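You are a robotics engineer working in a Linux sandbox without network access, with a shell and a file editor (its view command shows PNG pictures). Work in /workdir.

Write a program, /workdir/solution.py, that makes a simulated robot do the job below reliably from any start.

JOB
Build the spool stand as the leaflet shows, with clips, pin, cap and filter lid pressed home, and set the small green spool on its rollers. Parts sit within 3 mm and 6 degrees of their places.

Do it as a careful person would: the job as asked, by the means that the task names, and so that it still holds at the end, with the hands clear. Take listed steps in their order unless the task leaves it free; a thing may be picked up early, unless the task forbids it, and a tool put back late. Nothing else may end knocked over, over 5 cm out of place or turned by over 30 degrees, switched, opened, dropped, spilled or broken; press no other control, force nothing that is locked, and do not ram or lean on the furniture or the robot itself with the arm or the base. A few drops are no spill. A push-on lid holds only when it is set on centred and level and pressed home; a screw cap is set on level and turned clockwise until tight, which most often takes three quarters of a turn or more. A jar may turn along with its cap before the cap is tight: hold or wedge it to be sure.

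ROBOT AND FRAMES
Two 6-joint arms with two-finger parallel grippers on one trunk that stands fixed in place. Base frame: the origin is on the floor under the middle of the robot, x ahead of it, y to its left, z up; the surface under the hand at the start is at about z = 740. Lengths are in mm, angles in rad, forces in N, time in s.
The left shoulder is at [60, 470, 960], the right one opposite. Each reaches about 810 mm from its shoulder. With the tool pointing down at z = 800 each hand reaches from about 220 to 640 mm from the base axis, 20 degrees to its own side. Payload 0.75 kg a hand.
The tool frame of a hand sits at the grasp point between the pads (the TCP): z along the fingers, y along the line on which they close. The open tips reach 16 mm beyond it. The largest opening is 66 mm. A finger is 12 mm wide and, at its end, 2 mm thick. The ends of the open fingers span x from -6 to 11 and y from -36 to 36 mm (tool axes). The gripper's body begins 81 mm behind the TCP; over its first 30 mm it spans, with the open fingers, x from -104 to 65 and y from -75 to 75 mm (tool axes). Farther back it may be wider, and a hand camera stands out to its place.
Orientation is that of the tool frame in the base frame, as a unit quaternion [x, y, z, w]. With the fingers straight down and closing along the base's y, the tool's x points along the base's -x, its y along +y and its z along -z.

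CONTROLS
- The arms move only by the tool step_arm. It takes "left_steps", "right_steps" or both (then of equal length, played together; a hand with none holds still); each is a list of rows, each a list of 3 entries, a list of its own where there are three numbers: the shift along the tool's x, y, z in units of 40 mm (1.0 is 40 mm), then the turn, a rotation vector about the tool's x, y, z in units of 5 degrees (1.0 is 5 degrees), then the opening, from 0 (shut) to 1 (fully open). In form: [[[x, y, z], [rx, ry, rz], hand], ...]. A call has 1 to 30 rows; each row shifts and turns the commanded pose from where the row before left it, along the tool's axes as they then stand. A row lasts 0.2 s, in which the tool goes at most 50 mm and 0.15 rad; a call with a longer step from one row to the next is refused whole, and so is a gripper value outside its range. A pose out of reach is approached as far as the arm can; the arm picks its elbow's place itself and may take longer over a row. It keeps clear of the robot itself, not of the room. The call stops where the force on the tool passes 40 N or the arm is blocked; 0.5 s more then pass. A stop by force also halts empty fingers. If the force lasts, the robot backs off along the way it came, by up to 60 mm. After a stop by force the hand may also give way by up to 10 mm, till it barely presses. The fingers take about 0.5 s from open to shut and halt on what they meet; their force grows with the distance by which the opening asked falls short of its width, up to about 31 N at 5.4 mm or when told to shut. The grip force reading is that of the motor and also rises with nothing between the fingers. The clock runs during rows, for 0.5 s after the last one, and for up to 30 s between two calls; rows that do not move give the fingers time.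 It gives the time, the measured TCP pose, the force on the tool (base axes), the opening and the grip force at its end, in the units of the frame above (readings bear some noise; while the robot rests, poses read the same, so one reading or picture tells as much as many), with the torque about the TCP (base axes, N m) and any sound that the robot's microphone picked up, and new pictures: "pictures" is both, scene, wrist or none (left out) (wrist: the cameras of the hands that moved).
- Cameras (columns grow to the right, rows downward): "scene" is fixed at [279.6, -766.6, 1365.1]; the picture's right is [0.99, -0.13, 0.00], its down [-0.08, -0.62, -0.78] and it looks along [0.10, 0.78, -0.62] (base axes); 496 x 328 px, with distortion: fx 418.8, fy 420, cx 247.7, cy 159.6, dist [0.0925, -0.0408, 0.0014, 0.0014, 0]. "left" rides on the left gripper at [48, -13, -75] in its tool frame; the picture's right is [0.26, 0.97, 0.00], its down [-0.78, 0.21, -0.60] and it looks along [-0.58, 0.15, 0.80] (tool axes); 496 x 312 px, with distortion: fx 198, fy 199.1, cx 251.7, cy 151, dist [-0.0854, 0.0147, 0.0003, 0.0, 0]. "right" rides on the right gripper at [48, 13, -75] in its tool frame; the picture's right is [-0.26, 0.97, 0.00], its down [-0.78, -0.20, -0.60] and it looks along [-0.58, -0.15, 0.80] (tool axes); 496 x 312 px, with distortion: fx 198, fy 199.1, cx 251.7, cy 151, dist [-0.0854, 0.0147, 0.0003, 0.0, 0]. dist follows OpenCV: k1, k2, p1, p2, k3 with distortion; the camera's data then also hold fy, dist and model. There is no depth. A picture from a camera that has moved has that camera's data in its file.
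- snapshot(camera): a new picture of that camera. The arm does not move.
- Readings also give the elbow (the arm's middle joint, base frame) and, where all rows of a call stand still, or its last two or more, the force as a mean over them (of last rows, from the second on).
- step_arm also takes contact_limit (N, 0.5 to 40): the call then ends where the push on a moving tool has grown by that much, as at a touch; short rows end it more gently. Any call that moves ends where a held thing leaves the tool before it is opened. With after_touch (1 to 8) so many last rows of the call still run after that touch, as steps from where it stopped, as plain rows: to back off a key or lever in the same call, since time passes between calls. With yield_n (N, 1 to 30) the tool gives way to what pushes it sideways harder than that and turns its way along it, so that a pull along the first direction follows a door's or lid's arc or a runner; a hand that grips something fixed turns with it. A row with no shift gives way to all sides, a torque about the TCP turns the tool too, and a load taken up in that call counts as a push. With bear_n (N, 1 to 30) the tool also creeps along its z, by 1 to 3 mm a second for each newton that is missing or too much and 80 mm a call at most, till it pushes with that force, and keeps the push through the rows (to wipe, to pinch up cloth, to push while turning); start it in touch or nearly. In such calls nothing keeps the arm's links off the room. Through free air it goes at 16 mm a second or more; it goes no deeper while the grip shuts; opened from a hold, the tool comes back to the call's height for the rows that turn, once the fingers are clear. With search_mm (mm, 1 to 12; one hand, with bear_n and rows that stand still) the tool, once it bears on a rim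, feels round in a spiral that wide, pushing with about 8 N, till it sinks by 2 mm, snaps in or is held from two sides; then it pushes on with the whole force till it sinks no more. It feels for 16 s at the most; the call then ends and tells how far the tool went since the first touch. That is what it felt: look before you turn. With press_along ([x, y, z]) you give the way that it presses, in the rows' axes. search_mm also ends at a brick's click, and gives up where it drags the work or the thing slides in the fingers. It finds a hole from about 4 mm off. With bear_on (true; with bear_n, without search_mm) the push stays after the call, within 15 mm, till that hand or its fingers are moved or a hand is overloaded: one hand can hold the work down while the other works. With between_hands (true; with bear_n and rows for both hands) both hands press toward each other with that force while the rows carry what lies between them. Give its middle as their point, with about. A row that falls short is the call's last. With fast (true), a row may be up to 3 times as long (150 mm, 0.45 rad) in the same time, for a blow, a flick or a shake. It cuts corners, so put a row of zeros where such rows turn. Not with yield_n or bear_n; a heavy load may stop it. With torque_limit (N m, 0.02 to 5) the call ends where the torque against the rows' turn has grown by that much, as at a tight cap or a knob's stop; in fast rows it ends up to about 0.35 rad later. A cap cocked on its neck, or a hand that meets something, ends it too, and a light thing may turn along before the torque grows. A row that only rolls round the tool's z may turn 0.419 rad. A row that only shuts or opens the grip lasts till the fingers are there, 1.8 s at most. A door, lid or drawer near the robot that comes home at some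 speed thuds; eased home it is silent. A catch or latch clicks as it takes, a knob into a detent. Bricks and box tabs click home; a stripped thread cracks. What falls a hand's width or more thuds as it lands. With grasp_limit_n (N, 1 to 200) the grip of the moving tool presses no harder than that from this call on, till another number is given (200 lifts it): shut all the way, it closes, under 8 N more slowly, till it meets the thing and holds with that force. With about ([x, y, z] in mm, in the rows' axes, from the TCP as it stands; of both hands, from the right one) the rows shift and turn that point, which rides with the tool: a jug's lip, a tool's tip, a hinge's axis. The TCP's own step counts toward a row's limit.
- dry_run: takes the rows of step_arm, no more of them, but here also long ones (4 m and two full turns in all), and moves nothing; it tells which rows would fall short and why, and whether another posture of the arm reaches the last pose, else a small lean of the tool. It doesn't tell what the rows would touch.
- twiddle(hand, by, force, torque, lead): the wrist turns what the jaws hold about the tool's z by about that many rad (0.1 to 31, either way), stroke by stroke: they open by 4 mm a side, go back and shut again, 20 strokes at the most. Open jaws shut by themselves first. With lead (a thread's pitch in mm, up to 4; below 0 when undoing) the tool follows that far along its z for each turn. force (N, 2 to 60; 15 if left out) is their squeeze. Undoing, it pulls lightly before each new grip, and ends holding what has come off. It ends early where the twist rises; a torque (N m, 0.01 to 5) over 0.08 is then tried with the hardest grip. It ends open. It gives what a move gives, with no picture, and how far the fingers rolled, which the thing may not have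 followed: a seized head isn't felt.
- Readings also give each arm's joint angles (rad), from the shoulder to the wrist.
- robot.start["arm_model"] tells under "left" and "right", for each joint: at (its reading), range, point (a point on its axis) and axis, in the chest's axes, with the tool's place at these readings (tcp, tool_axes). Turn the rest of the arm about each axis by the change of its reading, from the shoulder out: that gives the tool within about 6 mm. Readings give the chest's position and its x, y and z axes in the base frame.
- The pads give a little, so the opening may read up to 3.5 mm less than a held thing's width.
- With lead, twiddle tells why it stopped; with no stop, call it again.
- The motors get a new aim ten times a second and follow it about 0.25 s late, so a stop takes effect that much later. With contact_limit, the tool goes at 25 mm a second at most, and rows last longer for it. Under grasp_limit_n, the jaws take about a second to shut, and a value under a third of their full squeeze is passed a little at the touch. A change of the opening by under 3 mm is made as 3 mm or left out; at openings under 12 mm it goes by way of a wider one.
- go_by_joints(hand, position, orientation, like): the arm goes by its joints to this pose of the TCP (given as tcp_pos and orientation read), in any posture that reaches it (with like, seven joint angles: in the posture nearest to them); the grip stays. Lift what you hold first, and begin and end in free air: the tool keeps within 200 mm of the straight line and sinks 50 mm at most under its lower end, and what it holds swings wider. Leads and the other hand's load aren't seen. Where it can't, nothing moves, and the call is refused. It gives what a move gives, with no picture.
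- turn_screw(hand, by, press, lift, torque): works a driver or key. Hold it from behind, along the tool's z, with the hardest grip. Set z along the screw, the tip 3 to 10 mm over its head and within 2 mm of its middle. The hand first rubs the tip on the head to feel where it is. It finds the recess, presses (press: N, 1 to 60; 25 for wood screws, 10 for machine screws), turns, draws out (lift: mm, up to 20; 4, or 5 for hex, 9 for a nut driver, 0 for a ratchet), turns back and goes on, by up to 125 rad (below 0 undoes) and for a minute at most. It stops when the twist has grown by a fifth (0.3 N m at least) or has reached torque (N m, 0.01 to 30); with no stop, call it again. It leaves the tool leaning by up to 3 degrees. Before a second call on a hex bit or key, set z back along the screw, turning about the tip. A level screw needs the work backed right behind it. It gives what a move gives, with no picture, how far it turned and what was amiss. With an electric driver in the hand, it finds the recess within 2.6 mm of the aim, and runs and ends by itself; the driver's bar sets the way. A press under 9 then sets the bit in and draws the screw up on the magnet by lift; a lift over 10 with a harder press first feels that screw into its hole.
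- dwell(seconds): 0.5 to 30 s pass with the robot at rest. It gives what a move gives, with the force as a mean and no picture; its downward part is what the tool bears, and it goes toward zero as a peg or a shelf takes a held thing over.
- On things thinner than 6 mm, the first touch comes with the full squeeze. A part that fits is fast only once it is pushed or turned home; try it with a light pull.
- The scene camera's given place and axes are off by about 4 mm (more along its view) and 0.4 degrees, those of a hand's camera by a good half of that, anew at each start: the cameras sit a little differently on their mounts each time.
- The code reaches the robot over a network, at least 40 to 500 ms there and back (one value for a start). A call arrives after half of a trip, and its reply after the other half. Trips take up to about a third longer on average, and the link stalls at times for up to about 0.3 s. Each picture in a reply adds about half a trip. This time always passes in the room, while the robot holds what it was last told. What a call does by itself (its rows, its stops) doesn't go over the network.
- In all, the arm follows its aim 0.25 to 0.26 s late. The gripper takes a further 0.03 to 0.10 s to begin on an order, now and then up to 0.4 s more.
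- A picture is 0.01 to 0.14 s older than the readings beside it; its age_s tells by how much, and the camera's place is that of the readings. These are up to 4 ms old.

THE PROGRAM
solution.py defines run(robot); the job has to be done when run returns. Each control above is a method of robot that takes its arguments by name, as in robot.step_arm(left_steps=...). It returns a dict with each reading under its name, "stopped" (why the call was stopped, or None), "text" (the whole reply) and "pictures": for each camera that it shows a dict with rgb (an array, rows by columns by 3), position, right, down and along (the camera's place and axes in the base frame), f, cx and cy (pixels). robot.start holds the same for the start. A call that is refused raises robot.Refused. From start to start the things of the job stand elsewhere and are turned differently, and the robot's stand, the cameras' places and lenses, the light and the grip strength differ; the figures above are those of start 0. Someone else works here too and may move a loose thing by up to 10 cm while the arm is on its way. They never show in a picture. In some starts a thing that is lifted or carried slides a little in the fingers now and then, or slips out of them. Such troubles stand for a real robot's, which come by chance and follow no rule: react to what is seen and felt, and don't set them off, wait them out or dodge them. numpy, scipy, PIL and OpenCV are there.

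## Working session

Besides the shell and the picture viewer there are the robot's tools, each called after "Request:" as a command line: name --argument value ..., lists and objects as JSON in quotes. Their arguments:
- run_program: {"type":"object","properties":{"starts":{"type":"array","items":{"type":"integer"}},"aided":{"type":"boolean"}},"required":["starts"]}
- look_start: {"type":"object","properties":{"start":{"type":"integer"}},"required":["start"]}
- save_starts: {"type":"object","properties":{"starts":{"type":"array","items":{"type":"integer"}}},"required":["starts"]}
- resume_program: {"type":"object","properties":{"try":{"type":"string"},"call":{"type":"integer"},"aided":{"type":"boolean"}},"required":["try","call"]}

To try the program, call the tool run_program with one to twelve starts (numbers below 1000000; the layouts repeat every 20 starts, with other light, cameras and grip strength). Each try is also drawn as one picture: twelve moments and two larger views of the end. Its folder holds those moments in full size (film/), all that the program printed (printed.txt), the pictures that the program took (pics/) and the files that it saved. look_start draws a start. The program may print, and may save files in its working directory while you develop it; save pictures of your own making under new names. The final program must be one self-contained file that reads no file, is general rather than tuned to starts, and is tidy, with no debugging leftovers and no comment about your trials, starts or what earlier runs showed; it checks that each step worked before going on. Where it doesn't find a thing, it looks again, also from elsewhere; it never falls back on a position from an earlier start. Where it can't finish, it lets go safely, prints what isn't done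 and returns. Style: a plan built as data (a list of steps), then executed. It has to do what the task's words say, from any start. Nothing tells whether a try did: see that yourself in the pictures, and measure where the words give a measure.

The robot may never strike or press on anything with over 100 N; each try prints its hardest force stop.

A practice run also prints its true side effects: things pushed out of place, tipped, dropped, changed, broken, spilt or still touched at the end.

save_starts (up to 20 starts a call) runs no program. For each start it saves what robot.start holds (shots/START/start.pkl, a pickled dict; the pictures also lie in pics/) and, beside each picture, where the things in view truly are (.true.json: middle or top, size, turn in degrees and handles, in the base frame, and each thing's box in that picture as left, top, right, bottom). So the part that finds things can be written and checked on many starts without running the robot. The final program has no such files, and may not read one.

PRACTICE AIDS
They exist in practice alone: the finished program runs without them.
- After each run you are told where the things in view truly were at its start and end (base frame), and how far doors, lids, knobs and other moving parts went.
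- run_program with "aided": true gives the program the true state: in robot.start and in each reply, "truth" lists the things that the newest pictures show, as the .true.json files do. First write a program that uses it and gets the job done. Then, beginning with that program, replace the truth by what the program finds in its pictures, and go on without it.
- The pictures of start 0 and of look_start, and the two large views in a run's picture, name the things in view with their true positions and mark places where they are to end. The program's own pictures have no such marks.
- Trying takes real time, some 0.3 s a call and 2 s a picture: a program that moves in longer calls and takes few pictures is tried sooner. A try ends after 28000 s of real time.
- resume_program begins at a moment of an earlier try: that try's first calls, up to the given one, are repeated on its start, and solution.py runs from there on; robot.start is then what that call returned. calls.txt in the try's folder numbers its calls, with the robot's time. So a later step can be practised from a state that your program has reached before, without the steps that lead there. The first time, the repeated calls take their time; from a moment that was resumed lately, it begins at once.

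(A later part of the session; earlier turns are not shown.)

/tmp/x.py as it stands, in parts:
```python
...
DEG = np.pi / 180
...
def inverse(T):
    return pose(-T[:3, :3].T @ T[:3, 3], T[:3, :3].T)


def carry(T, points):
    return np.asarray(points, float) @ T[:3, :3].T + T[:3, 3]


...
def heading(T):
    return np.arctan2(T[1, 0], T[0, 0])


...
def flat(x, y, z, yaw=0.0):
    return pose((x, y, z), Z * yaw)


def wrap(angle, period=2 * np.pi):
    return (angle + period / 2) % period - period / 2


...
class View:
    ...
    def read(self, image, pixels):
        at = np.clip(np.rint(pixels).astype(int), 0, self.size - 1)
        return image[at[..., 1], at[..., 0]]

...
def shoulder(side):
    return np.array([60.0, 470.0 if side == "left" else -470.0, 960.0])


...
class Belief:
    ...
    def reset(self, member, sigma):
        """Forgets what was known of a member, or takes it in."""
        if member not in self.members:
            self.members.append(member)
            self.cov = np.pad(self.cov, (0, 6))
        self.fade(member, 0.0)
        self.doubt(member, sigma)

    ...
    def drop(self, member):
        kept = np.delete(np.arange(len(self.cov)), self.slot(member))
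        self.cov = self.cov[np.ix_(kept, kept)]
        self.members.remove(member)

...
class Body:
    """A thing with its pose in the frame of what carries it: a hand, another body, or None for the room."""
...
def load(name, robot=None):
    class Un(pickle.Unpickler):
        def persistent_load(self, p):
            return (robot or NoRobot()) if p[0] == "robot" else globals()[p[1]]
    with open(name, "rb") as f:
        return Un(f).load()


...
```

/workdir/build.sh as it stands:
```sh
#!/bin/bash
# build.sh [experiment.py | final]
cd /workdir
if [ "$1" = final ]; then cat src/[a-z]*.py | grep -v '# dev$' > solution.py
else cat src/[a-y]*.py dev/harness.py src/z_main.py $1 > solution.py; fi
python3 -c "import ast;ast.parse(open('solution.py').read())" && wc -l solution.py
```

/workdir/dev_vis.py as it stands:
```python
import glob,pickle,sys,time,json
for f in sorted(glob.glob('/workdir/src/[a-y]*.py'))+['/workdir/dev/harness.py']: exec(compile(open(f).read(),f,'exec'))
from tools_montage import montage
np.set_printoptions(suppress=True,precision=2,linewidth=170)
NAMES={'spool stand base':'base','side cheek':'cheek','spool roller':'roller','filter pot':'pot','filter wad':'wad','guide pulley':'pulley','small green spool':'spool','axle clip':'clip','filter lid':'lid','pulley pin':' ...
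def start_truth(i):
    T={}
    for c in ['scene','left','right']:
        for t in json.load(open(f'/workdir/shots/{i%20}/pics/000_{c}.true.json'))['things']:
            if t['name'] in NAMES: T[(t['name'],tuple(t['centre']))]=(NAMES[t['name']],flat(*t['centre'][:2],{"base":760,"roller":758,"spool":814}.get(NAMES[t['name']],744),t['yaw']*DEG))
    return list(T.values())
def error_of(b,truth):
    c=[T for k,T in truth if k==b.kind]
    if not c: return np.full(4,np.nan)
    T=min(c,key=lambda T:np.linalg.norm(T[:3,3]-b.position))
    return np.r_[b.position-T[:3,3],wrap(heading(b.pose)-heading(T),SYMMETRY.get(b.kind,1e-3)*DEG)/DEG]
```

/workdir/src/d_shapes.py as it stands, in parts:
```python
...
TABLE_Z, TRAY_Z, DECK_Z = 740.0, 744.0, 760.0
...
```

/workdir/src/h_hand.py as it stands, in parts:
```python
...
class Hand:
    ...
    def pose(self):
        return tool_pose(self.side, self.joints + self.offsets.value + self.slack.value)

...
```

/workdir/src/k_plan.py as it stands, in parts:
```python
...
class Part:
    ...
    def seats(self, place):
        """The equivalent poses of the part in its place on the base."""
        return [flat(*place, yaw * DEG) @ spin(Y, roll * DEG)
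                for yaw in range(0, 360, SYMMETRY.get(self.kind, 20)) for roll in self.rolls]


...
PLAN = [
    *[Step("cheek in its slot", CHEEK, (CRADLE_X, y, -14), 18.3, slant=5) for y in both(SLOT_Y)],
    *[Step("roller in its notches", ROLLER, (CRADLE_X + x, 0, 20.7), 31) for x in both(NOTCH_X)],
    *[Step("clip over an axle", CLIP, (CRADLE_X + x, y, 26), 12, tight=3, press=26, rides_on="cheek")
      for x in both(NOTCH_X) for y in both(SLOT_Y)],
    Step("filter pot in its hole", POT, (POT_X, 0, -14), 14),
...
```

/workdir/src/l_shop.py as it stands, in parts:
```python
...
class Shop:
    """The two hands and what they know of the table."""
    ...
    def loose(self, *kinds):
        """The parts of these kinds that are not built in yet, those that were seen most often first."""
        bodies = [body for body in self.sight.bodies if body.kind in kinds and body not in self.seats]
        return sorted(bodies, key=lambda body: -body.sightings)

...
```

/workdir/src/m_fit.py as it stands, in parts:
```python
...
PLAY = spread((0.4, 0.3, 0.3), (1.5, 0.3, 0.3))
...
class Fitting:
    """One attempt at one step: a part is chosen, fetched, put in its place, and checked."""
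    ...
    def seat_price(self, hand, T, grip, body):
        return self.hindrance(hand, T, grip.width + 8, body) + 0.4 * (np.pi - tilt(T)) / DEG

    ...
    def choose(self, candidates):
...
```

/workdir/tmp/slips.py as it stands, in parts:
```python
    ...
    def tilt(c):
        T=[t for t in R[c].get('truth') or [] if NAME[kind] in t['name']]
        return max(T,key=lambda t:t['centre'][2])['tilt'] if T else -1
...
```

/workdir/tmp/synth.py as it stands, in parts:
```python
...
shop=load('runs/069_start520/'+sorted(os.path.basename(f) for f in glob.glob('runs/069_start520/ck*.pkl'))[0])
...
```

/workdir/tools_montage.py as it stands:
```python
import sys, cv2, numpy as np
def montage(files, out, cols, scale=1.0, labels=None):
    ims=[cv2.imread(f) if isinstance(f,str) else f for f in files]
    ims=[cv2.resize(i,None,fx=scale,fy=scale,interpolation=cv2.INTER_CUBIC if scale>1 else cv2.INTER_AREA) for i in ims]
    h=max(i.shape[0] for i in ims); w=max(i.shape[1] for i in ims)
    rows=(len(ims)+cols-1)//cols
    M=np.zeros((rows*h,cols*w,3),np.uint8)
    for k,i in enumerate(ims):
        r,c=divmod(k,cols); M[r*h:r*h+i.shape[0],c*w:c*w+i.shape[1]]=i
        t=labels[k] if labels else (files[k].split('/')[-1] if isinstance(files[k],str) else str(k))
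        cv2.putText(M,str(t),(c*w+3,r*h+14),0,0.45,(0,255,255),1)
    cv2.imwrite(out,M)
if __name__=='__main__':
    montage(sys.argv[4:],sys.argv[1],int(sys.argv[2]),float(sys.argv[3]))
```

```bash
cd /workdir && cat > tmp/synth2.py <<'EOF'
__name__='x'
exec(open('tmp/synth.py').read())
L0=pickle.load(open('tmp/layouts.pkl','rb'))
# parts relative to the trays, from start 530
P0=flat(427,307,0,-95*DEG);F0=flat(417,-305,0,-77*DEG)
rel=[('cheek',0,348,370,744),('cheek',0,407,364,744),('roller',0,359,280,758),('roller',0,354,225,758),('spool',0,487,303,814),
('pot',1,394,-228,744),('wad',1,410,-296,744),('pulley',1,483,-279,744),('clip',1,320,-240,744),('clip',1,333,-294,744),('clip',1,345,-347,744),('clip',1,358,-401,744),('lid',1,428,-369,744),('holder',1,467,-211,744),('cap',1,501,-352,744)]
Shop.use=lambda self,side:self.hands[side]
def plan(o):
    seed,edge,P,F,B,place,now=o[:7]
    for b in shop.sight.bodies:
        if b is not shop.base: shop.belief.drop(b)
    shop.seats.clear()
    shop.base.value=flat(place[0],place[1],DECK_Z,place[2])
    for kind,t,x,y,z in rel:
        T0=(P0,F0)[t];c=(P,F)[t]
        b=Body(kind,flat(c[0],c[1],0,c[2])@inverse(T0)@flat(x,y,z,heading(T0)));shop.belief.reset(b,PLAY)
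    undone=list(PLAN);out=[]
    while undone:
        steps=sorted((s for s in undone if s.part is undone[0].part),key=lambda s:-np.linalg.norm(carry(shop.base.pose,s.place)-shoulder(s.part.side)))
        s=steps[0];undone.remove(s)
        f=Fitting(shop,s,1)
        try: f.choose(shop.loose(*s.part.kinds))
        except Trouble as t:
            out.append(s.part.kind+' FAIL');continue
        T=shop.base.pose@f.seat@f.hold
        out.append('%s %s%.0f/%.0f%s'%(s.part.kind[:3],f.hand.side[0],(np.pi-tilt(T))/DEG,f.seat_price(f.hand,T,f.grip,f.body),'!'*int(f.spare[0]<0.029)))
        f.body.kind=s.part.kind;f.body.carrier=shop.base;f.body.value=f.seat;shop.seats[f.body]=f.seat
    print(seed,edge,'awk %.0f'%now,' '.join(out),flush=True)
O=pickle.load(open('tmp/synth_0.pkl','rb'))+pickle.load(open('tmp/synth_100.pkl','rb'))
O.sort(key=lambda o:-o[6])
for o in O[int(sys.argv[1]):36:4]: plan(o)
EOF
export OMP_NUM_THREADS=1 OPENBLAS_NUM_THREADS=1; (timeout 560 python3 tmp/synth2.py 0 > tmp/s0.txt 2>&1 &  timeout 560 python3 tmp/synth2.py 2 > tmp/s1.txt 2>&1; wait); cat tmp/s0.txt tmp/s1.txt
```

```text
59 290 awk 38 che l0/2 che l10/5 rol l0/1 rol l5/3 cli l15/34 cli r5/32 cli r5/29 cli r0/20 pot l20/38 wad r25/77 lid r25/23 pin l30/80 pul r35/125 cap r30/56 spo l0/2
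63 290 awk 33 che l0/1 che l10/5 rol l0/1 rol l5/3 cli l10/29 cli l30/48 cli r5/32 cli r0/21 pot r20/43 wad r25/76 lid r25/21 pin r30/85 pul r30/91 cap r30/51 spo l0/1
118 290 awk 30 che l5/5 che l10/5 rol l5/3 rol l0/1 cli l20/39 cli r0/26 cli r0/23 cli r0/20 pot r15/40 wad r20/74 lid r20/20 pin r35/91 pul r30/96 cap r25/49 spo l0/2
55 290 awk 26 che l5/5 che l10/5 rol l5/3 rol l0/1 cli r25/49 cli r0/28 cli r0/22 cli r0/20 pot r15/37 wad r20/73 lid r20/19 pin r25/76 pul r25/85 cap r25/47 spo l0/2
155 240 awk 23 che l0/3 che l10/6 rol l0/1 rol l5/2 cli r5/32 cli r0/19 cli r0/20 cli r0/20 pot r10/34 wad r15/71 lid r15/17 pin r20/72 pul r20/80 cap r20/44 spo l0/2
68 240 awk 22 che l0/2 che l10/5 rol l0/1 rol l0/1 cli l10/28 cli r0/24 cli r0/20 cli r0/20 pot r10/34 wad r15/72 lid r15/18 pin r20/70 pul r20/80 cap r20/43 spo l0/2
105 290 awk 21 che l10/11 che l0/1 rol l7/5 rol l5/3 cli r5/33 cli r0/20 cli r0/20 cli r0/20 pot r10/32 wad r15/71 lid r15/17 pin r20/69 pul r20/77 cap r20/41 spo l10/6
154 290 awk 20 che l0/1 che l10/5 rol l0/2 rol l0/2 cli l30/48 cli r15/44 cli r0/23 cli r0/21 pot r15/34 wad r15/72 lid r15/18 pin r15/66 pul r20/76 cap r15/40 spo l0/1
52 290 awk 18 che l5/3 che l0/1 rol l7/4 rol l0/1 cli r15/45 cli r10/40 cli r0/21 cli r0/20 pot r10/34 wad r15/71 lid r15/17 pin r20/66 pul r15/73 cap r15/39 spo l0/3
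107 290 awk 35 che l0/1 che l10/5 rol l0/1 rol l10/5 cli l20/38 cli r20/45 cli r5/30 cli r0/20 pot r20/44 wad r25/77 lid r25/22 pin r40/91 pul r40/101 cap r30/54 spo l0/1
9 290 awk 31 che l5/5 che l10/5 rol l5/3 rol l10/5 cli l25/43 cli r5/31 cli r0/25 cli r0/20 pot r20/41 wad r20/76 lid r20/22 pin r35/90 pul r30/97 cap r25/51 spo l0/2
28 290 awk 28 che l0/1 che l10/5 rol l0/2 rol l10/6 cli l30/48 cli r20/48 cli r5/32 cli r0/23 pot r20/41 wad r20/76 lid r20/22 pin r25/75 pul r25/82 cap r25/46 spo l0/1
114 290 awk 25 che l10/7 che l10/5 rol l7/4 rol l0/1 cli l20/38 cli r0/26 cli r0/21 cli r0/20 pot r15/36 wad r20/73 lid r15/20 pin r25/75 pul r25/84 cap r25/46 spo l5/3
5 290 awk 23 che l5/7 che l0/1 rol l7/4 rol l0/1 cli l25/43 cli r0/28 cli r0/20 cli r0/20 pot r15/35 wad r15/72 lid r15/19 pin r20/71 pul r25/82 cap r20/43 spo l5/3
143 240 awk 22 che l0/1 che l10/5 rol l0/1 rol l0/1 cli l10/28 cli l30/49 cli r0/24 cli r0/20 pot r15/36 wad r20/73 lid r15/20 pin r20/69 pul r25/78 cap r20/41 spo l0/1
65 240 awk 20 che l0/4 che l10/6 rol l0/1 rol l0/0 cli r5/30 cli r0/20 cli r0/19 cli r0/20 pot r10/31 wad r15/70 lid r15/17 pin r20/69 pul r20/76 cap r20/41 spo l0/2
146 290 awk 19 che l0/1 che l10/5 rol l5/4 rol l0/2 cli l35/52 cli r15/43 cli r0/23 cli r0/20 pot r10/34 wad r15/72 lid r15/18 pin r15/65 pul r15/73 cap r15/39 spo l0/1
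140 290 awk 17 che l10/8 che l0/1 rol l11/6 rol l0/1 cli r20/44 cli r0/26 cli r0/20 cli r0/20 pot r10/30 wad r15/70 lid r15/17 pin r15/65 pul r15/71 cap r15/38 spo l10/5
```

```bash
cd /workdir && cat > tmp/x_awk.py <<'EOF'


true_awkwardness = awkwardness


def awkwardness(places):
    return np.linalg.norm(places[:, :2] - (428, 32), axis=1) / 2 + np.abs(wrap(places[:, 2] + 8 * DEG)) / DEG / 2
EOF
./build.sh tmp/x_awk.py; cat tmp/retries.py; cat tmp/sum.py | head -40
```

```text
2390 solution.py
import sys,glob,re,collections
import numpy as np
S=collections.defaultdict(list);msgs=collections.Counter()
for p in sys.argv[1].split(','):
  for d in sorted((x[:-11] for x in glob.glob(f'/workdir/runs/{p}*/printed.txt'))):
    cur=None;last=None
    for l in open(d+'printed.txt'):
        w=l.split()
        if len(w)<2: continue
        if w[1]=='==':
            cur=[w[2] if w[2]!='filter' else 'pot',0,0,[]];S[cur[0]].append(cur);last=None;continue
        if 'attempt' in l: msgs[re.sub(r', attempt \d','',l.strip())]+=1
        if cur is None: continue
        if w[1]=='load':
            if last in('try','press','ease','search'): cur[1]+=1
            v=[float(x) for x in re.findall(r'-?[\d.]+',l.split('[')[1])]
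            cur[2]=max(cur[2],abs(v[4]))
        if w[1] in('try','press','ease','search','load'): last=w[1]
for k,v in S.items():
    n=np.array([c[1] for c in v]);print(k,len(v),'backoffs',np.bincount(n),'swing>8:',sum(c[2]>8 for c in v))
for m,c in msgs.most_common(): print(c,m)
import sys,glob,re
for d in sorted(glob.glob(f'/workdir/runs/{sys.argv[1]}*/')):
    L=[l.rstrip() for l in open(d+'printed.txt') if l.strip()]
    print('##',d.split('/')[-2]);cur='';out=[]
    for l in L:
        w=l.split()
        if len(w)<2 or w[1]=='found':continue
        if w[1]=='==': out.append(f"{w[0]}:{w[2]}({w[-5][0]}{w[-3]},{w[-1]})");continue
        if w[1] in('try','tamp','press','search'):
            if out: out[-1]+={'try':'t','tamp':'T','search':'s','press':'p'}[w[1]]
            if 'stopped' in l and w[1]!='search': out.append('\n   !'+l[:200]+'\n  ')
        elif w[1] in ('hover','around','shut'):
            if 'False' in l and out: out[-1]+=w[1][0].upper()
        elif w[1]=='seat':
            if ' 0.00 ' in l.split('[')[0] and out: out[-1]+='?'+''.join('01'[x!='0.00'] for x in l.split('[')[0].split()[2:])
        elif w[1]=='load':
            v=[float(x) for x in re.findall(r'-?[\d.]+',l.split('[')[1])]
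            out[-1]+='!' if w[2]=='0.00' else '.'
            if max(abs(v[0]),abs(v[2]))>3.5 or abs(v[4])>6: out[-1]+='<%.0f,%.0f,%.0f>'%(v[0],v[2],v[4])
        elif w[1]=='left':
            if 'False' in l: out[-1]+='L'
        elif w[1]=='back': out[-1]+='B%s/%s'%(w[3][:-2],w[5])
        elif 'test of put' in l or 'base unseen' in l or 'is built' in l: pass
        elif w[1] in('aim','slid','route','watch') or w[1:3]==['base','down']: pass
        elif w[1].startswith('base['): out.append('%d things\n  '%l.count('['))
        else: out.append('\n   !'+l[:150]+'\n  ')
    print('  ',re.sub(r'\n\s*\n','\n',' '.join(out)))
```

Request:
run_program --starts '[541,545,546,551,554,559]' --aided true

```text
start 541: the program ran to its end; ended at 712 s after 386 calls; force stops 0; side effects: none; picture: runs/071_start541/film.png
truly, at the start (base frame, mm): spool stand base middle [476.0, 100.0, 750.0], turned -74.0 degrees; side cheek middle [331.0, 474.0, 770.0], turned -85.0 degrees; spool roller middle [359.0, 387.0, 758.0], turned -85.0 degrees; side cheek middle [391.0, 479.0, 770.0], turned -85.0 degrees; spool roller middle [364.0, 332.0, 758.0], turned -85.0 degrees; filter pot middle [389.0, -148.0, 761.0], turned -75.0 degrees; filter wad middle [407.0, -215.0, 759.0], turned -75.0 degrees; guide pulley middle [480.0, -195.0, 751.0], turned -75.0 degrees; small green spool middle [481.0, 434.0, 814.0], turned -85.0 degrees; axle clip middle [315.0, -163.0, 756.0], turned -75.0 degrees; axle clip middle [330.0, -216.0, 756.0], turned -75.0 degrees; axle clip middle [344.0, -269.0, 756.0], turned -75.0 degrees; axle clip middle [359.0, -322.0, 756.0], turned -75.0 degrees; filter lid middle [427.0, -287.0, 752.0], turned -75.0 degrees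; pulley pin middle [461.0, -128.0, 764.0], turned -75.0 degrees; pin cap middle [500.0, -267.0, 751.0], turned -75.0 degrees
truly, at the end (base frame, mm): spool stand base middle [424.0, 34.0, 750.0], turned -9.0 degrees; side cheek middle [372.0, 8.0, 772.0], turned -9.0 degrees; filter pot middle [474.0, 26.0, 763.0], turned -60.0 degrees; guide pulley middle [523.0, 18.0, 767.0], turned -72.0 degrees; small green spool middle [377.0, 42.0, 851.0], turned -9.0 degrees; axle clip middle [409.0, 2.0, 798.0], turned -9.0 degrees; axle clip middle [334.0, 14.0, 798.0], turned 171.0 degrees; filter lid middle [474.0, 26.0, 782.0], turned -25.0 degrees; pin cap middle [523.0, 18.0, 783.0], turned -24.0 degrees; spool stand parts tray middle [421.0, 427.0, 746.0], turned -85.0 degrees; spool stand fittings tray middle [413.0, -222.0, 748.0], turned -74.0 degrees

start 545: the program ran to its end; ended at 713 s after 363 calls; force stops 0; side effects: none; picture: runs/071_start545/film.png
truly, at the start (base frame, mm): spool stand base middle [409.0, 137.0, 750.0], turned -95.0 degrees; side cheek middle [311.0, 520.0, 770.0], turned -86.0 degrees; spool roller middle [337.0, 433.0, 758.0], turned -86.0 degrees; side cheek middle [371.0, 524.0, 770.0], turned -86.0 degrees; spool roller middle [341.0, 378.0, 758.0], turned -86.0 degrees; filter pot middle [420.0, -88.0, 761.0], turned -87.0 degrees; filter wad middle [424.0, -158.0, 759.0], turned -87.0 degrees; guide pulley middle [499.0, -154.0, 751.0], turned -87.0 degrees; small green spool middle [459.0, 476.0, 814.0], turned -86.0 degrees; axle clip middle [345.0, -87.0, 756.0], turned -87.0 degrees; axle clip middle [348.0, -142.0, 756.0], turned -87.0 degrees; axle clip middle [351.0, -197.0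, 756.0], turned -87.0 degrees; axle clip middle [353.0, -252.0, 756.0], turned -87.0 degrees; filter lid middle [428.0, -233.0, 752.0], turned -87.0 degrees; pulley pin middle [495.0, -84.0, 764.0], turned -87.0 degrees; pin cap middle [502.0, -229.0, 751.0], turned -87.0 degrees
truly, at the end (base frame, mm): spool stand base middle [413.0, 37.0, 750.0], turned -12.0 degrees; side cheek middle [359.0, 14.0, 772.0], turned 168.0 degrees; filter pot middle [464.0, 27.0, 763.0], turned -81.0 degrees; guide pulley middle [512.0, 17.0, 767.0], turned -57.0 degrees; small green spool middle [367.0, 48.0, 851.0], turned -12.0 degrees; axle clip middle [397.0, 6.0, 798.0], turned -12.0 degrees; axle clip middle [322.0, 22.0, 798.0], turned 168.0 degrees; filter lid middle [464.0, 27.0, 782.0], turned -95.0 degrees; pin cap middle [512.0, 16.0, 783.0], turned -41.0 degrees; spool stand parts tray middle [400.0, 471.0, 746.0], turned -86.0 degrees; spool stand fittings tray middle [433.0, -167.0, 748.0], turned -87.0 degrees

start 546: the program ran to its end; ended at 682 s after 305 calls; force stops 0; side effects: stand cup is still touched; stand wad is still touched; picture: runs/071_start546/film.png
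truly, at the start (base frame, mm): spool stand base middle [450.0, 57.0, 750.0], turned 21.0 degrees; side cheek middle [402.0, 399.0, 770.0], turned -88.0 degrees; spool roller middle [425.0, 311.0, 758.0], turned -88.0 degrees; side cheek middle [461.0, 401.0, 770.0], turned -88.0 degrees; spool roller middle [427.0, 256.0, 758.0], turned -88.0 degrees; filter pot middle [485.0, -136.0, 761.0], turned -96.0 degrees; filter wad middle [478.0, -206.0, 759.0], turned -96.0 degrees; guide pulley middle [553.0, -214.0, 751.0], turned -96.0 degrees; small green spool middle [548.0, 351.0, 814.0], turned -88.0 degrees; axle clip middle [411.0, -123.0, 756.0], turned -96.0 degrees; axle clip middle [406.0, -178.0, 756.0], turned -96.0 degrees; axle clip middle [400.0, -233.0, 756.0], turned -96.0 degrees; axle clip middle [394.0, -288.0, 756.0], turned -96.0 degrees; filter lid middle [470.0, -280.0, 752.0], turned -96.0 degrees; pulley pin middle [560.0, -144.0, 764.0], turned -96.0 degrees; pin cap middle [545.0, -288.0, 751.0], turned -96.0 degrees
truly, at the end (base frame, mm): spool stand base middle [422.0, 26.0, 750.0], turned -10.0 degrees; side cheek middle [370.0, 1.0, 772.0], turned -10.0 degrees; filter pot middle [313.0, -400.0, 970.0], turned -98.0 degrees; filter wad middle [315.0, -394.0, 975.0], turned -94.0 degrees; guide pulley middle [550.0, -216.0, 751.0], turned -96.0 degrees; small green spool middle [548.0, 351.0, 814.0], turned -88.0 degrees; pin cap middle [543.0, -291.0, 751.0], turned -95.0 degrees; spool stand parts tray middle [489.0, 348.0, 746.0], turned -88.0 degrees; spool stand fittings tray middle [479.0, -219.0, 748.0], turned -96.0 degrees

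start 551: the program ran to its end; ended at 726 s after 341 calls; force stops 0; side effects: none; picture: runs/071_start551/film.png
truly, at the start (base frame, mm): spool stand base middle [473.0, 44.0, 750.0], turned -91.0 degrees; side cheek middle [366.0, 410.0, 770.0], turned -95.0 degrees; spool roller middle [378.0, 320.0, 758.0], turned -95.0 degrees; side cheek middle [425.0, 405.0, 770.0], turned -95.0 degrees; spool roller middle [374.0, 265.0, 758.0], turned -95.0 degrees; filter pot middle [446.0, -149.0, 761.0], turned -87.0 degrees; filter wad middle [450.0, -219.0, 759.0], turned -87.0 degrees; guide pulley middle [525.0, -215.0, 751.0], turned -87.0 degrees; small green spool middle [506.0, 345.0, 814.0], turned -95.0 degrees; axle clip middle [371.0, -148.0, 756.0], turned -87.0 degrees; axle clip middle [374.0, -203.0, 756.0], turned -87.0 degrees; axle clip middle [377.0, -258.0, 756.0], turned -87.0 degrees; axle clip middle [380.0, -313.0, 756.0], turned -87.0 degrees; filter lid middle [454.0, -294.0, 752.0], turned -87.0 degrees; pulley pin middle [521.0, -145.0, 764.0], turned -87.0 degrees; pin cap middle [529.0, -290.0, 751.0], turned -87.0 degrees
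truly, at the end (base frame, mm): spool stand base middle [431.0, 43.0, 750.0], turned -16.0 degrees; side cheek middle [375.0, 24.0, 772.0], turned -16.0 degrees; spool roller middle [348.0, 66.0, 780.0], turned -16.0 degrees; spool roller middle [422.0, 45.0, 780.0], turned 164.0 degrees; filter pot middle [480.0, 29.0, 763.0], turned -94.0 degrees; guide pulley middle [527.0, 16.0, 767.0], turned -66.0 degrees; small green spool middle [385.0, 57.0, 851.0], turned -16.0 degrees; axle clip middle [412.0, 13.0, 798.0], turned -17.0 degrees; axle clip middle [339.0, 34.0, 798.0], turned -16.0 degrees; filter lid middle [480.0, 29.0, 782.0], turned -100.0 degrees; pin cap middle [528.0, 16.0, 783.0], turned -84.0 degrees; spool stand parts tray middle [446.0, 349.0, 746.0], turned -95.0 degrees; spool stand fittings tray middle [457.0, -228.0, 748.0], turned -87.0 degrees

start 554: the program ran to its end; ended at 1100 s after 527 calls; force stops 0; side effects: none; picture: runs/071_start554/film.png
truly, at the start (base frame, mm): spool stand base middle [344.0, 90.0, 750.0], turned 96.0 degrees; side cheek middle [329.0, 453.0, 770.0], turned -89.0 degrees; spool roller middle [351.0, 364.0, 758.0], turned -89.0 degrees; side cheek middle [389.0, 454.0, 770.0], turned -89.0 degrees; spool roller middle [352.0, 309.0, 758.0], turned -89.0 degrees; filter pot middle [400.0, -157.0, 761.0], turned -87.0 degrees; filter wad middle [404.0, -226.0, 759.0], turned -87.0 degrees; guide pulley middle [479.0, -222.0, 751.0], turned -87.0 degrees; small green spool middle [475.0, 402.0, 814.0], turned -89.0 degrees; axle clip middle [325.0, -156.0, 756.0], turned -87.0 degrees; axle clip middle [328.0, -211.0, 756.0], turned -87.0 degrees; axle clip middle [332.0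, -266.0, 756.0], turned -87.0 degrees; axle clip middle [335.0, -321.0, 756.0], turned -87.0 degrees; filter lid middle [409.0, -301.0, 752.0], turned -87.0 degrees; pulley pin middle [475.0, -152.0, 764.0], turned -87.0 degrees; pin cap middle [484.0, -297.0, 751.0], turned -87.0 degrees
truly, at the end (base frame, mm): spool stand base middle [437.0, 42.0, 750.0], turned -7.0 degrees; side cheek middle [386.0, 14.0, 772.0], turned -7.0 degrees; filter pot middle [487.0, 35.0, 763.0], turned -82.0 degrees; guide pulley middle [536.0, 29.0, 767.0], turned -103.0 degrees; small green spool middle [390.0, 49.0, 851.0], turned -7.0 degrees; axle clip middle [424.0, 9.0, 798.0], turned -8.0 degrees; axle clip middle [348.0, 18.0, 798.0], turned 172.0 degrees; filter lid middle [487.0, 35.0, 782.0], turned -115.0 degrees; pin cap middle [537.0, 30.0, 783.0], turned -94.0 degrees; spool stand parts tray middle [416.0, 402.0, 746.0], turned -89.0 degrees; spool stand fittings tray middle [403.0, -234.0, 748.0], turned -85.0 degrees; spool stand leaflet middle [704.0, 216.0, 873.0], turned -76.0 degrees

start 559: the program ran to its end; ended at 738 s after 374 calls; force stops 0; side effects: none; picture: runs/071_start559/film.png
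truly, at the start (base frame, mm): spool stand base middle [333.0, 90.0, 750.0], turned 81.0 degrees; side cheek middle [310.0, 447.0, 770.0], turned -90.0 degrees; spool roller middle [329.0, 358.0, 758.0], turned -90.0 degrees; side cheek middle [370.0, 447.0, 770.0], turned -90.0 degrees; spool roller middle [329.0, 303.0, 758.0], turned -90.0 degrees; filter pot middle [432.0, -132.0, 761.0], turned -92.0 degrees; filter wad middle [429.0, -202.0, 759.0], turned -92.0 degrees; guide pulley middle [504.0, -206.0, 751.0], turned -92.0 degrees; small green spool middle [455.0, 392.0, 814.0], turned -90.0 degrees; axle clip middle [357.0, -124.0, 756.0], turned -92.0 degrees; axle clip middle [355.0, -179.0, 756.0], turned -92.0 degrees; axle clip middle [352.0, -234.0, 756.0], turned -92.0 degrees; axle clip middle [350.0, -289.0, 756.0], turned -92.0 degrees; filter lid middle [426.0, -277.0, 752.0], turned -92.0 degrees; pulley pin middle [507.0, -136.0, 764.0], turned -92.0 degrees; pin cap middle [501.0, -281.0, 751.0], turned -92.0 degrees
truly, at the end (base frame, mm): spool stand base middle [424.0, 34.0, 750.0], turned -8.0 degrees; side cheek middle [372.0, 7.0, 772.0], turned -8.0 degrees; spool roller middle [339.0, 46.0, 780.0], turned -8.0 degrees; side cheek middle [381.0, 75.0, 772.0], turned 172.0 degrees; spool roller middle [415.0, 35.0, 780.0], turned 172.0 degrees; filter pot middle [475.0, 27.0, 763.0], turned -89.0 degrees; guide pulley middle [524.0, 21.0, 767.0], turned -21.0 degrees; small green spool middle [377.0, 39.0, 851.0], turned -8.0 degrees; axle clip middle [419.0, 69.0, 798.0], turned -6.0 degrees; axle clip middle [410.0, 2.0, 798.0], turned -9.0 degrees; axle clip middle [335.0, 12.0, 798.0], turned 172.0 degrees; axle clip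 middle [344.0, 80.0, 798.0], turned 172.0 degrees; filter lid middle [475.0, 27.0, 782.0], turned -102.0 degrees; pin cap middle [524.0, 21.0, 783.0], turned -42.0 degrees; spool stand parts tray middle [395.0, 392.0, 746.0], turned -91.0 degrees; spool stand fittings tray middle [436.0, -201.0, 748.0], turned -91.0 degrees
```

```bash
cd /workdir && python3 tmp/sum.py 071 | cut -c1-900; python3 tmp/retries.py 071; grep -v '^\s*$' runs/071_start546/printed.txt | awk '/== filter pot/{f=1} f' | cut -c1-170 | head -60
```

```text
## 071_start541
   16 things
   46:cheek(l3,0/0).t.ttt 68:cheek(l8,10/10).tttt 88:roller(l3,0/0).t.tttt 109:roller(l5,0/0).tttt 127:clip(l56,30/30).ttpppp 
   !148 slack 13.1 [2.2 0.2 2.1 | -0.0 0.0 0.0] [ 3.9 -5.4 -0.6]
  pppp 
   !153 ease [2.5 0.7 9.8 | -0.7 -0.1 0.7] [ 2.3 -2.4 -5.2]
  .ttpp 165:clip(r50,10/10*).tpp 183:clip(r27,0/0).tpppp 
   !202 slack 12.7 [1.1 1.6 1.9 | -0.0 -0.0 0.0] [1.1 1.5 1.8]
  pp 207:clip(r22,0/0).ttpp 226:filter(r41,15/15).tt 244:wad(r77,20/20).tt 260:lid(r24,20/20).ts 
   !273 ease [0.3 2.5 4.2 | -0.1 0.0 -0.2] [ 1.4  3.2 -4.4]
  .tspp 286:pin(r78,25/25).tsppTppp 321:pulley(r89,25/25).ts 338:cap(r51,25/25).tpp 357:spool(l3,0/0).t.tt
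## 071_start545
   17 things
   31:cheek(l3,0/0).tt 49:cheek(l8,10/10).ttt 68:roller(l2,0/0).tttt 86:roller(l8,5/5).tttt 103:clip(l40,15/15).t 
   !115 ease [-0.3 -0.6 17.3 | 0.3 -0.0 0.0] [ 0.3  1.  -5.7]
  .ttpp 126:clip(r55,10/10*).tpppp 
   !144 slack 16.6 [0.7 2.1 2.4 | -0.0 0.0 -0.0] [ -7.2 -13.4   0.3]
  ppp 150:clip(r27,0/0).ttppp 168:clip(r21,0/0).ttp 183:filter(r41,15/15).tt.ttt 206:wad(r76,20/20)A.ttt 225:lid(r23,20/20).ts 
   !239 ease [1.0 -1.5 8.2 | 0.2 -0.3 -0.3] [-5.1 -7.4 -1.1]
  .ts 
   !251 ease [-1.2 -1.3 5.7 | 0.4 -0.2 -0.2] [-4.4 -4.3 -2.7]
  .tspp 266:pin(r77,25/25).tsppTppp 294:pulley(r85,25/25).ts 311:cap(r50,25/25).t 
   !323 ease [4.2 3.1 19.9 | 0.7 -0.8 0.5] [-1.2 -0.9 -5.6]
  .t 
   !329 ease [1.4 2.6 18.2 | 0.3 -0.2 -0.2] [-1.7 -1.4 -5.7]
  .tpp 341:spool(l3,0/0).tt
## 071_start546
   16 things
   33:cheek(l3,1/0).ttt 55:cheek(l6,5/5).<-1,4,-0>ttt 74:roller(l3,0/0).tttt 93:roller(l5,0/0).tttt 113:clip(r65,20/20*).tppp 132:clip(r55,10/10*).tttppp 152:clip(r25,0/0).ttpppp 
   !171 slack 12.9 [1.0 1.1 3.3 | 0.0 0.0 0.0] [-3.4 -4.8 -0.3]
  pppp 
   !176 ease [0.2 -1.5 8.6 | 0.1 -0.3 -0.1] [ 0.2  0.9 -5.6]
  .ttpp 186:clip(r21,0/0).tpp 203:filter(r41,15/15).ttt 223:wad(r76,20/20)A.t.tt 
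   !wad in the pot, attempt 1: the part stands proud of its place
   247:wad(r91,22/20) 
   !250 spot False
  H 
   !251 forget wad [479.6  22.2 761.9]
   !wad in the pot, attempt 2: the part is not as it was
   !wad in the pot, attempt 3: the part is nowhere to be seen
   !Giving up: the part is nowhere to be seen. Not done: wad in the pot, lid on the pot, pin in its hole, pulley on the pin, cap on the pin, spool on the 
  
## 071_start551
   16 things
   38:cheek(l3,0/0).t.ttt 58:cheek(l6,5/5).ttt 78:roller(l2,0/0).tttt 93:roller(l6,0/0).tttt 112:clip(l62,35/35).tt 
   !125 ease [1.6 -1.9 18.5 | -0.8 -0.3 0.5] [ 0.3 -1.8 -4.9]
  .tt 
   !134 slack 13.3 [3.3 -2.2 9.6 | 0.0 -0.0 -0.0] [ 0.8 -1.  -1.3]
  ttppp 142:clip(r57,20/20*).tpp 160:clip(r34,5/5).ttpp 175:clip(r25,0/0).tp 188:filter(r45,20/20).?0tt 205:wad(r80,25/25).ttt 222:lid(r26,25/25).tspp 241:pin(r79,25/25).ts 
   !258 ease [-0.2 -1.2 12.3 | 0.5 -0.5 -0.3] [10.6 11.7 -2.2]
  .tsppTppppp 285:pulley(r87,25/25).ttt 301:cap(r52,25/25).tpp 318:spool(l3,0/0).ttt
## 071_start554
   16 things
   33:cheek(l3,0/0).ttt 49:cheek(l8,10/10).ttt 67:roller(l2,0/0).tttt 86:roller(l5,0/0).tttt 105:clip(l56,30/30).ttpp 120:clip(r56,15/15*).t 
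   !134 ease [-0.3 1.2 15.4 | 0.7 -0.0 -0.0] [ 1.4  1.6 -5. ]
  .tttpppp 
   !148 slack 17.0 [0.3 -0.1 4.7 | -0.0 -0.0 -0.0] [-0.5 -0.2 -1.5]
  pppp 
   !153 ease [-0.1 -1.9 8.8 | -0.3 -0.1 -0.0] [ 0.7  1.3 -5.1]
  .tt 
   !160 ease [-0.5 -0.7 14.5 | 0.1 -0.0 0.0] [ 0.9  1.8 -5.5]
  .tpppp 
   !172 slack 17.0 [-0.2 1.6 4.3 | -0.0 -0.0 0.0] [-3.1 -5.1 -1.6]
  pppp 
   !177 ease [0.3 2.9 11.0 | 0.0 -0.5 -0.1] [ 2.8  2.8 -5.1]
  .<2,-2,6>ttp 186:clip(r37,10/10).tpp 201:clip(r23,0/0).ttpp 222:filter(r52,25/25).tt 238:wad(r83,25/25)A.tt 251:lid(r29,25/25).ts 266:pin(r97,35/35).<-1,1,-6>ts 
   !286 ease [-3.9 -12.6 18.9 | 0.6 -1.1 -1.3] [16.7 15.  -4.6]
  .<-2,1,-7>ts 
   !298 ease [5.8 1.5 40.9 | 2.7 -4.8 0.0] [15.  14.6 -5.3]
  .<-2,1,-7>ts 
   !310 ease [2.0 5.8 45.8 | 3.6 -4.5 0.7] [-1.  -1.3 -5. ]
  .<-2,1,-7>ts 
   !322 ease [-6.0 3.4 42.7 | 2.4 -2.6 -3.2] [10.9  8.5 -6. ]
  .<-2,1,-7>ts 
   !334 ease [8.8 -7.9 55.1 | 3.4 -4.1 1.2] [ 2.1  2.2 -4.4]
  .<-2,1,-7>ts 
   !346 ease [9.9 -2.4 57.3 | 3.6 -3.9 -2.2] [-0.3  0.7 -4.4]
  .<-1,1,-7>ts 
   !358 ease [13.7 -5.5 58.2 | 4.2 -4.7 -2.0] [ 5.1  3.9 -5.3]
  .ts 
   !370 ease [-2.5 3.7 51.0 | 2.5 -3.6 1.0] [ 9.7  9.5 -4.9]
  .<-2,0,-6>ts 
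   !382 ease [5.8 4.0 52.4 | 4.1 -4.6 -0.6] [ 0.   0.3 -4.6]
  .<-2,2,-9>ttt 
   !pin in its hole, attempt 1: the place cannot be reached with the part held like this
   412:pin(r98,39/40)S.tsppTpp 443:pulley(r109,40/40) 
   !pulley on the pin, attempt 1: the part is not as it was
   445:pulley(r109,40/40).ts.<-1,2,6>ts!<-1,2,6>tstt 483:cap(r61,30/30) 
   !cap on the pin, attempt 1: the part is not as it was
   487:cap(r61,30/30).t 
   !500 ease [2.4 0.1 12.8 | -0.0 -0.5 -0.1] [ 0.7  0.7 -6. ]
  .tpp 510:spool(l3,0/0).?0tt
## 071_start559
   16 things
   32:cheek(l4,0/0).t.ttt 58:cheek(l8,10/10).ttt 75:roller(l3,0/0).tttt 91:roller(l5,0/0).tttt 108:clip(l56,30/30).ttpppp 
   !127 slack 13.3 [0.6 0.4 3.2 | 0.0 0.0 -0.0] [-0.1  0.3 -1.4]
  pp 132:clip(r52,10/10*).ttpp 151:clip(r32,5/5) 
   !clip over an axle, attempt 1: the part is not as it was
   153:clip(r32,5/5).ttpp 171:clip(r21,0/0).ttpp 192:filter(r45,20/20).tt 207:wad(r80,25/25).tt.tt 227:lid(r26,25/25).ts 
   !243 ease [1.5 0.2 4.6 | 0.0 -0.2 0.1] [-2.9 -2.8 -4.8]
  .ts 
   !253 ease [0.5 2.3 4.2 | 1.1 -0.8 -1.0] [ 3.3  4.  -3.8]
  .tsppTpp 279:pin(r82,25/25).?0tsppTppp 309:pulley(r95,30/30).ts.ttt 335:cap(r55,25/25) 
   !cap on the pin, attempt 1: the part is not as it was
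   337:cap(r55,25/25).ttpp 353:spool(l3,0/0)?0.?0ttt
cheek 12 backoffs [9 3] swing>8: 0
roller 12 backoffs [11  1] swing>8: 0
clip 25 backoffs [20  4  0  0  1] swing>8: 0
pot 6 backoffs [5 1] swing>8: 0
wad 7 backoffs [5 2] swing>8: 0
lid 5 backoffs [2 1 2] swing>8: 0
pin 6 backoffs [4 1 0 0 0 0 0 0 0 1] swing>8: 1
pulley 6 backoffs [4 1 1] swing>8: 0
cap 7 backoffs [5 1 1] swing>8: 0
spool 5 backoffs [4 1] swing>8: 0
2 cap on the pin: the part is not as it was
1 wad in the pot: the part stands proud of its place
1 wad in the pot: the part is not as it was
1 wad in the pot: the part is nowhere to be seen
1 pin in its hole: the place cannot be reached with the part held like this
1 pulley on the pin: the part is not as it was
1 clip over an axle: the part is not as it was
203 == filter pot in its hole right price 41 lean 15/15
204 hover True 1.00 [-2.7 -2.7 0.8 | 0.0 -0.0 -0.1]
205 around True 0.96 [0.3 -0.4 0.3 | 0.3 -0.3 1.2]
210 shut 28.1 33.2 True 0.88 [-0.3 -0.2 -0.0 | -0.2 -0.4 -0.4]
212 seat 0.98 [-1.5 -0.3 48.4 | 0.2 -0.2 -0.1]
212 load 0.88 [0.1 -0.2 0.3 | 0.3 -0.2 -0.0]
213 seat 1.00 [1.5 1.3 18.4 | 0.1 -0.1 0.1]
217 aim [-1.2 -0.7 18.9 | -0.3 0.4 -0.0]
218 try 10.5 [-0.3 -0.1 11.4 | 0.2 0.1 -0.1] [1.3 1.7 2.6] 
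219 try 10.5 [-0.7 -1.0 6.5 | -0.2 0.1 0.0] [ -9.2 -11.5   2.8] 
220 try 2.5 [0.5 0.6 0.2 | -0.1 -0.0 0.0] [-15.5 -18.2   2.4] 
223 left True 0.97 [-0.6 -0.5 0.7 | 0.9 -0.5 -0.0] 
223 == wad in the pot right price 76 lean 20/20
224 hover True 0.65 [-1.0 -1.7 -0.1 | 0.2 -0.1 -5.4]
225 around False 0.00 [2.1 0.4 -3.6 | 0.2 -0.0 -0.0]
227 shut 17.9 32.6 True 0.70 [-1.1 -0.8 1.2 | 0.6 -0.8 -0.0]
229 seat 1.00 [2.5 -4.0 56.0 | 0.0 0.5 0.0]
229 load 0.57 [0.0 -0.2 -0.8 | -0.0 -1.1 -1.0]
230 seat 1.00 [0.2 1.3 25.2 | -0.2 -0.2 -0.2]
234 aim [-1.0 -0.3 28.5 | 0.0 -0.1 0.1]
235 try 20.5 [2.6 3.4 24.5 | 0.8 -0.7 0.0] [-10.4 -13.4   4.3] 
236 seat 1.00 [0.3 0.1 59.1 | 0.4 -0.4 -0.2]
236 load 0.57 [-0.1 -0.2 -0.7 | -0.1 -1.2 -1.1]
237 seat 1.00 [-2.3 -3.1 24.5 | -0.6 0.6 -0.0]
241 aim [0.6 0.8 29.0 | 0.2 -0.2 0.0]
242 try 20.5 [-0.2 -0.1 16.3 | -0.1 0.2 -0.3] [2.  1.7 3.2] 
243 try 10.5 [0.6 0.5 4.4 | 0.1 0.0 -0.2] [1.5 2.  3. ] 
246 left True 0.52 [3.4 6.7 6.1 | 8.1 6.8 0.7] 
wad in the pot, attempt 1: the part stands proud of its place
247 == wad in the pot right price 91 lean 22/20
250 spot False
251 hover False 0.00 [0.1 -0.5 -0.0 | 0.0 -0.0 -0.5]
251 forget wad [479.6  22.2 761.9]
wad in the pot, attempt 2: the part is not as it was
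268 found holder [ 375.4 -328.   744. ] 0.68 0.46
wad in the pot, attempt 3: the part is nowhere to be seen
Giving up: the part is nowhere to be seen. Not done: wad in the pot, lid on the pot, pin in its hole, pulley on the pin, cap on the pin, spool on the rollers.
.
```

```bash
cd /workdir && cat > tmp/r1.py <<'EOF'
import pickle,sys,numpy as np
R=pickle.load(open(sys.argv[1]+'/replies.pkl','rb'))
side=sys.argv[4] if len(sys.argv)>4 else 'right'
for c,name,k,r in R[1:]:
    if int(sys.argv[2])<=c<=int(sys.argv[3]):
        st=k.get(side+'_steps')
        print(c,name,'asked %.1f'%(st[-1][2]*66) if st else '',r[side+'_tcp_pos'],'open',r[side+'_opening'],'grip',r[side+'_finger_force'],r[side+'_contact_force'],r['stopped'],[(t['name'][-4:],t['centre'],t['tilt']) for t in r.get('truth') or [] if t['name'] in('filter pot','filter wad')] if r.get('pictures') else '')
EOF
python3 tmp/r1.py runs/071_start546 234 252; ls runs/071_start546/v02[2-5]*jpg; python3 tools_montage.py tmp/m.png 3 0.5 $(ls runs/071_start546/v02[34]*jpg | tail -6)
```

```text
234 step_arm asked 0.0 [471.8, 20.7, 818.3] open 17.9 grip 32.7 [2.2, 3.1, -2.7] None 
235 step_arm asked 0.0 [474.8, 24.1, 814.3] open 17.9 grip 33.2 [-10.4, -13.4, 4.3] None 
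236 step_arm asked 0.0 [473.1, 21.1, 849.0] open 17.9 grip 32.8 [-0.5, 0.1, -5.2] None [(' pot', [473.0, 18.0, 763.0], 0), (' wad', [474.0, 18.0, 830.0], 1)]
237 step_arm asked 0.0 [471.0, 18.3, 814.3] open 17.9 grip 33.7 [-3.9, -5.4, 1.6] None [(' pot', [473.0, 18.0, 763.0], 0), (' wad', [472.0, 15.0, 795.0], 2)]
238 step_arm asked 0.0 [475.9, 24.6, 828.5] open 17.9 grip 32.5 [5.8, 7.1, -3.6] None 
239 step_arm asked 0.0 [471.5, 20.0, 817.7] open 17.9 grip 33.1 [2.3, 2.0, 3.6] None 
240 step_arm asked 0.0 [471.5, 20.0, 817.3] open 17.9 grip 32.7 [-12.6, -14.3, 2.4] None 
241 step_arm asked 0.0 [473.4, 22.0, 818.9] open 17.9 grip 33.5 [-10.4, -12.9, 1.7] None 
242 step_arm asked 0.0 [472.6, 21.1, 806.2] open 17.9 grip 32.8 [2.0, 1.7, 3.2] None 
243 step_arm asked 0.0 [473.1, 21.7, 794.3] open 17.9 grip 33.3 [1.5, 2.0, 3.0] None 
244 step_arm asked 0.0 [473.1, 21.8, 794.3] open 17.9 grip 33.2 [-4.8, -6.5, -0.6] None 
245 step_arm asked 34.0 [473.6, 21.8, 795.2] open 21.3 grip 0.0 [-1.3, -2.6, 0.2] None 
246 step_arm asked 34.0 [463.0, 10.9, 837.9] open 21.3 grip 0.0 [11.7, 15.8, -2.8] None [(' pot', [464.0, 7.0, 806.0], 1), (' wad', [464.0, 8.0, 817.0], 2)]
247 step_arm asked 34.0 [399.9, -29.0, 888.3] open 33.8 grip 0.0 [-12.7, -17.5, -1.1] None [(' pot', [399.0, -54.0, 857.0], 34), (' wad', [397.0, -49.0, 863.0], 34)]
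248 step_arm asked 44.0 [466.0, 9.2, 841.8] open 43.7 grip 0.0 [9.2, 9.5, -0.3] None [(' pot', [466.0, -10.0, 804.0], 20), (' wad', [466.0, -6.0, 811.0], 20)]
249 step_arm asked 44.0 [448.5, -42.3, 822.5] open 43.7 grip 0.1 [2.0, 3.0, 2.8] None [(' pot', [468.0, -68.0, 792.0], 45), (' wad', [463.0, -64.0, 797.0], 45)]
250 step_arm asked 44.0 [393.4, 15.2, 848.1] open 43.7 grip 0.0 [-12.5, -18.6, -0.6] None [(' pot', [382.0, -18.0, 819.0], 47), (' wad', [382.0, -11.0, 823.0], 47)]
251 step_arm asked 44.0 [462.0, 11.1, 835.5] open 43.7 grip 0.1 [-5.4, -5.7, 2.0] None 
252 step_arm asked 44.0 [404.3, -29.2, 895.1] open 43.7 grip 0.0 [-12.9, -16.6, -2.5] None [(' pot', [411.0, -66.0, 867.0], 53), (' wad', [407.0, -60.0, 871.0], 53)]
runs/071_start546/v0223_pot_left.jpg
runs/071_start546/v0224_wad_hover.jpg
runs/071_start546/v0225_wad_around.jpg
runs/071_start546/v0227_wad_shut.jpg
runs/071_start546/v0229_wad_load.jpg
runs/071_start546/v0229_wad_seat.jpg
runs/071_start546/v0230_wad_seat.jpg
runs/071_start546/v0236_wad_load.jpg
runs/071_start546/v0236_wad_seat.jpg
runs/071_start546/v0237_wad_seat.jpg
runs/071_start546/v0246_wad_left.jpg
runs/071_start546/v0247_stock.jpg
runs/071_start546/v0250_wad_spot.jpg
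runs/071_start546/v0252_stock.jpg
runs/071_start546/v0253_stock.jpg
runs/071_start546/v0254_stock.jpg
runs/071_start546/v0255_stock.jpg
runs/071_start546/v0256_stock.jpg
runs/071_start546/v0257_stock.jpg
runs/071_start546/v0258_stock.jpg
runs/071_start546/v0259_stock.jpg
```

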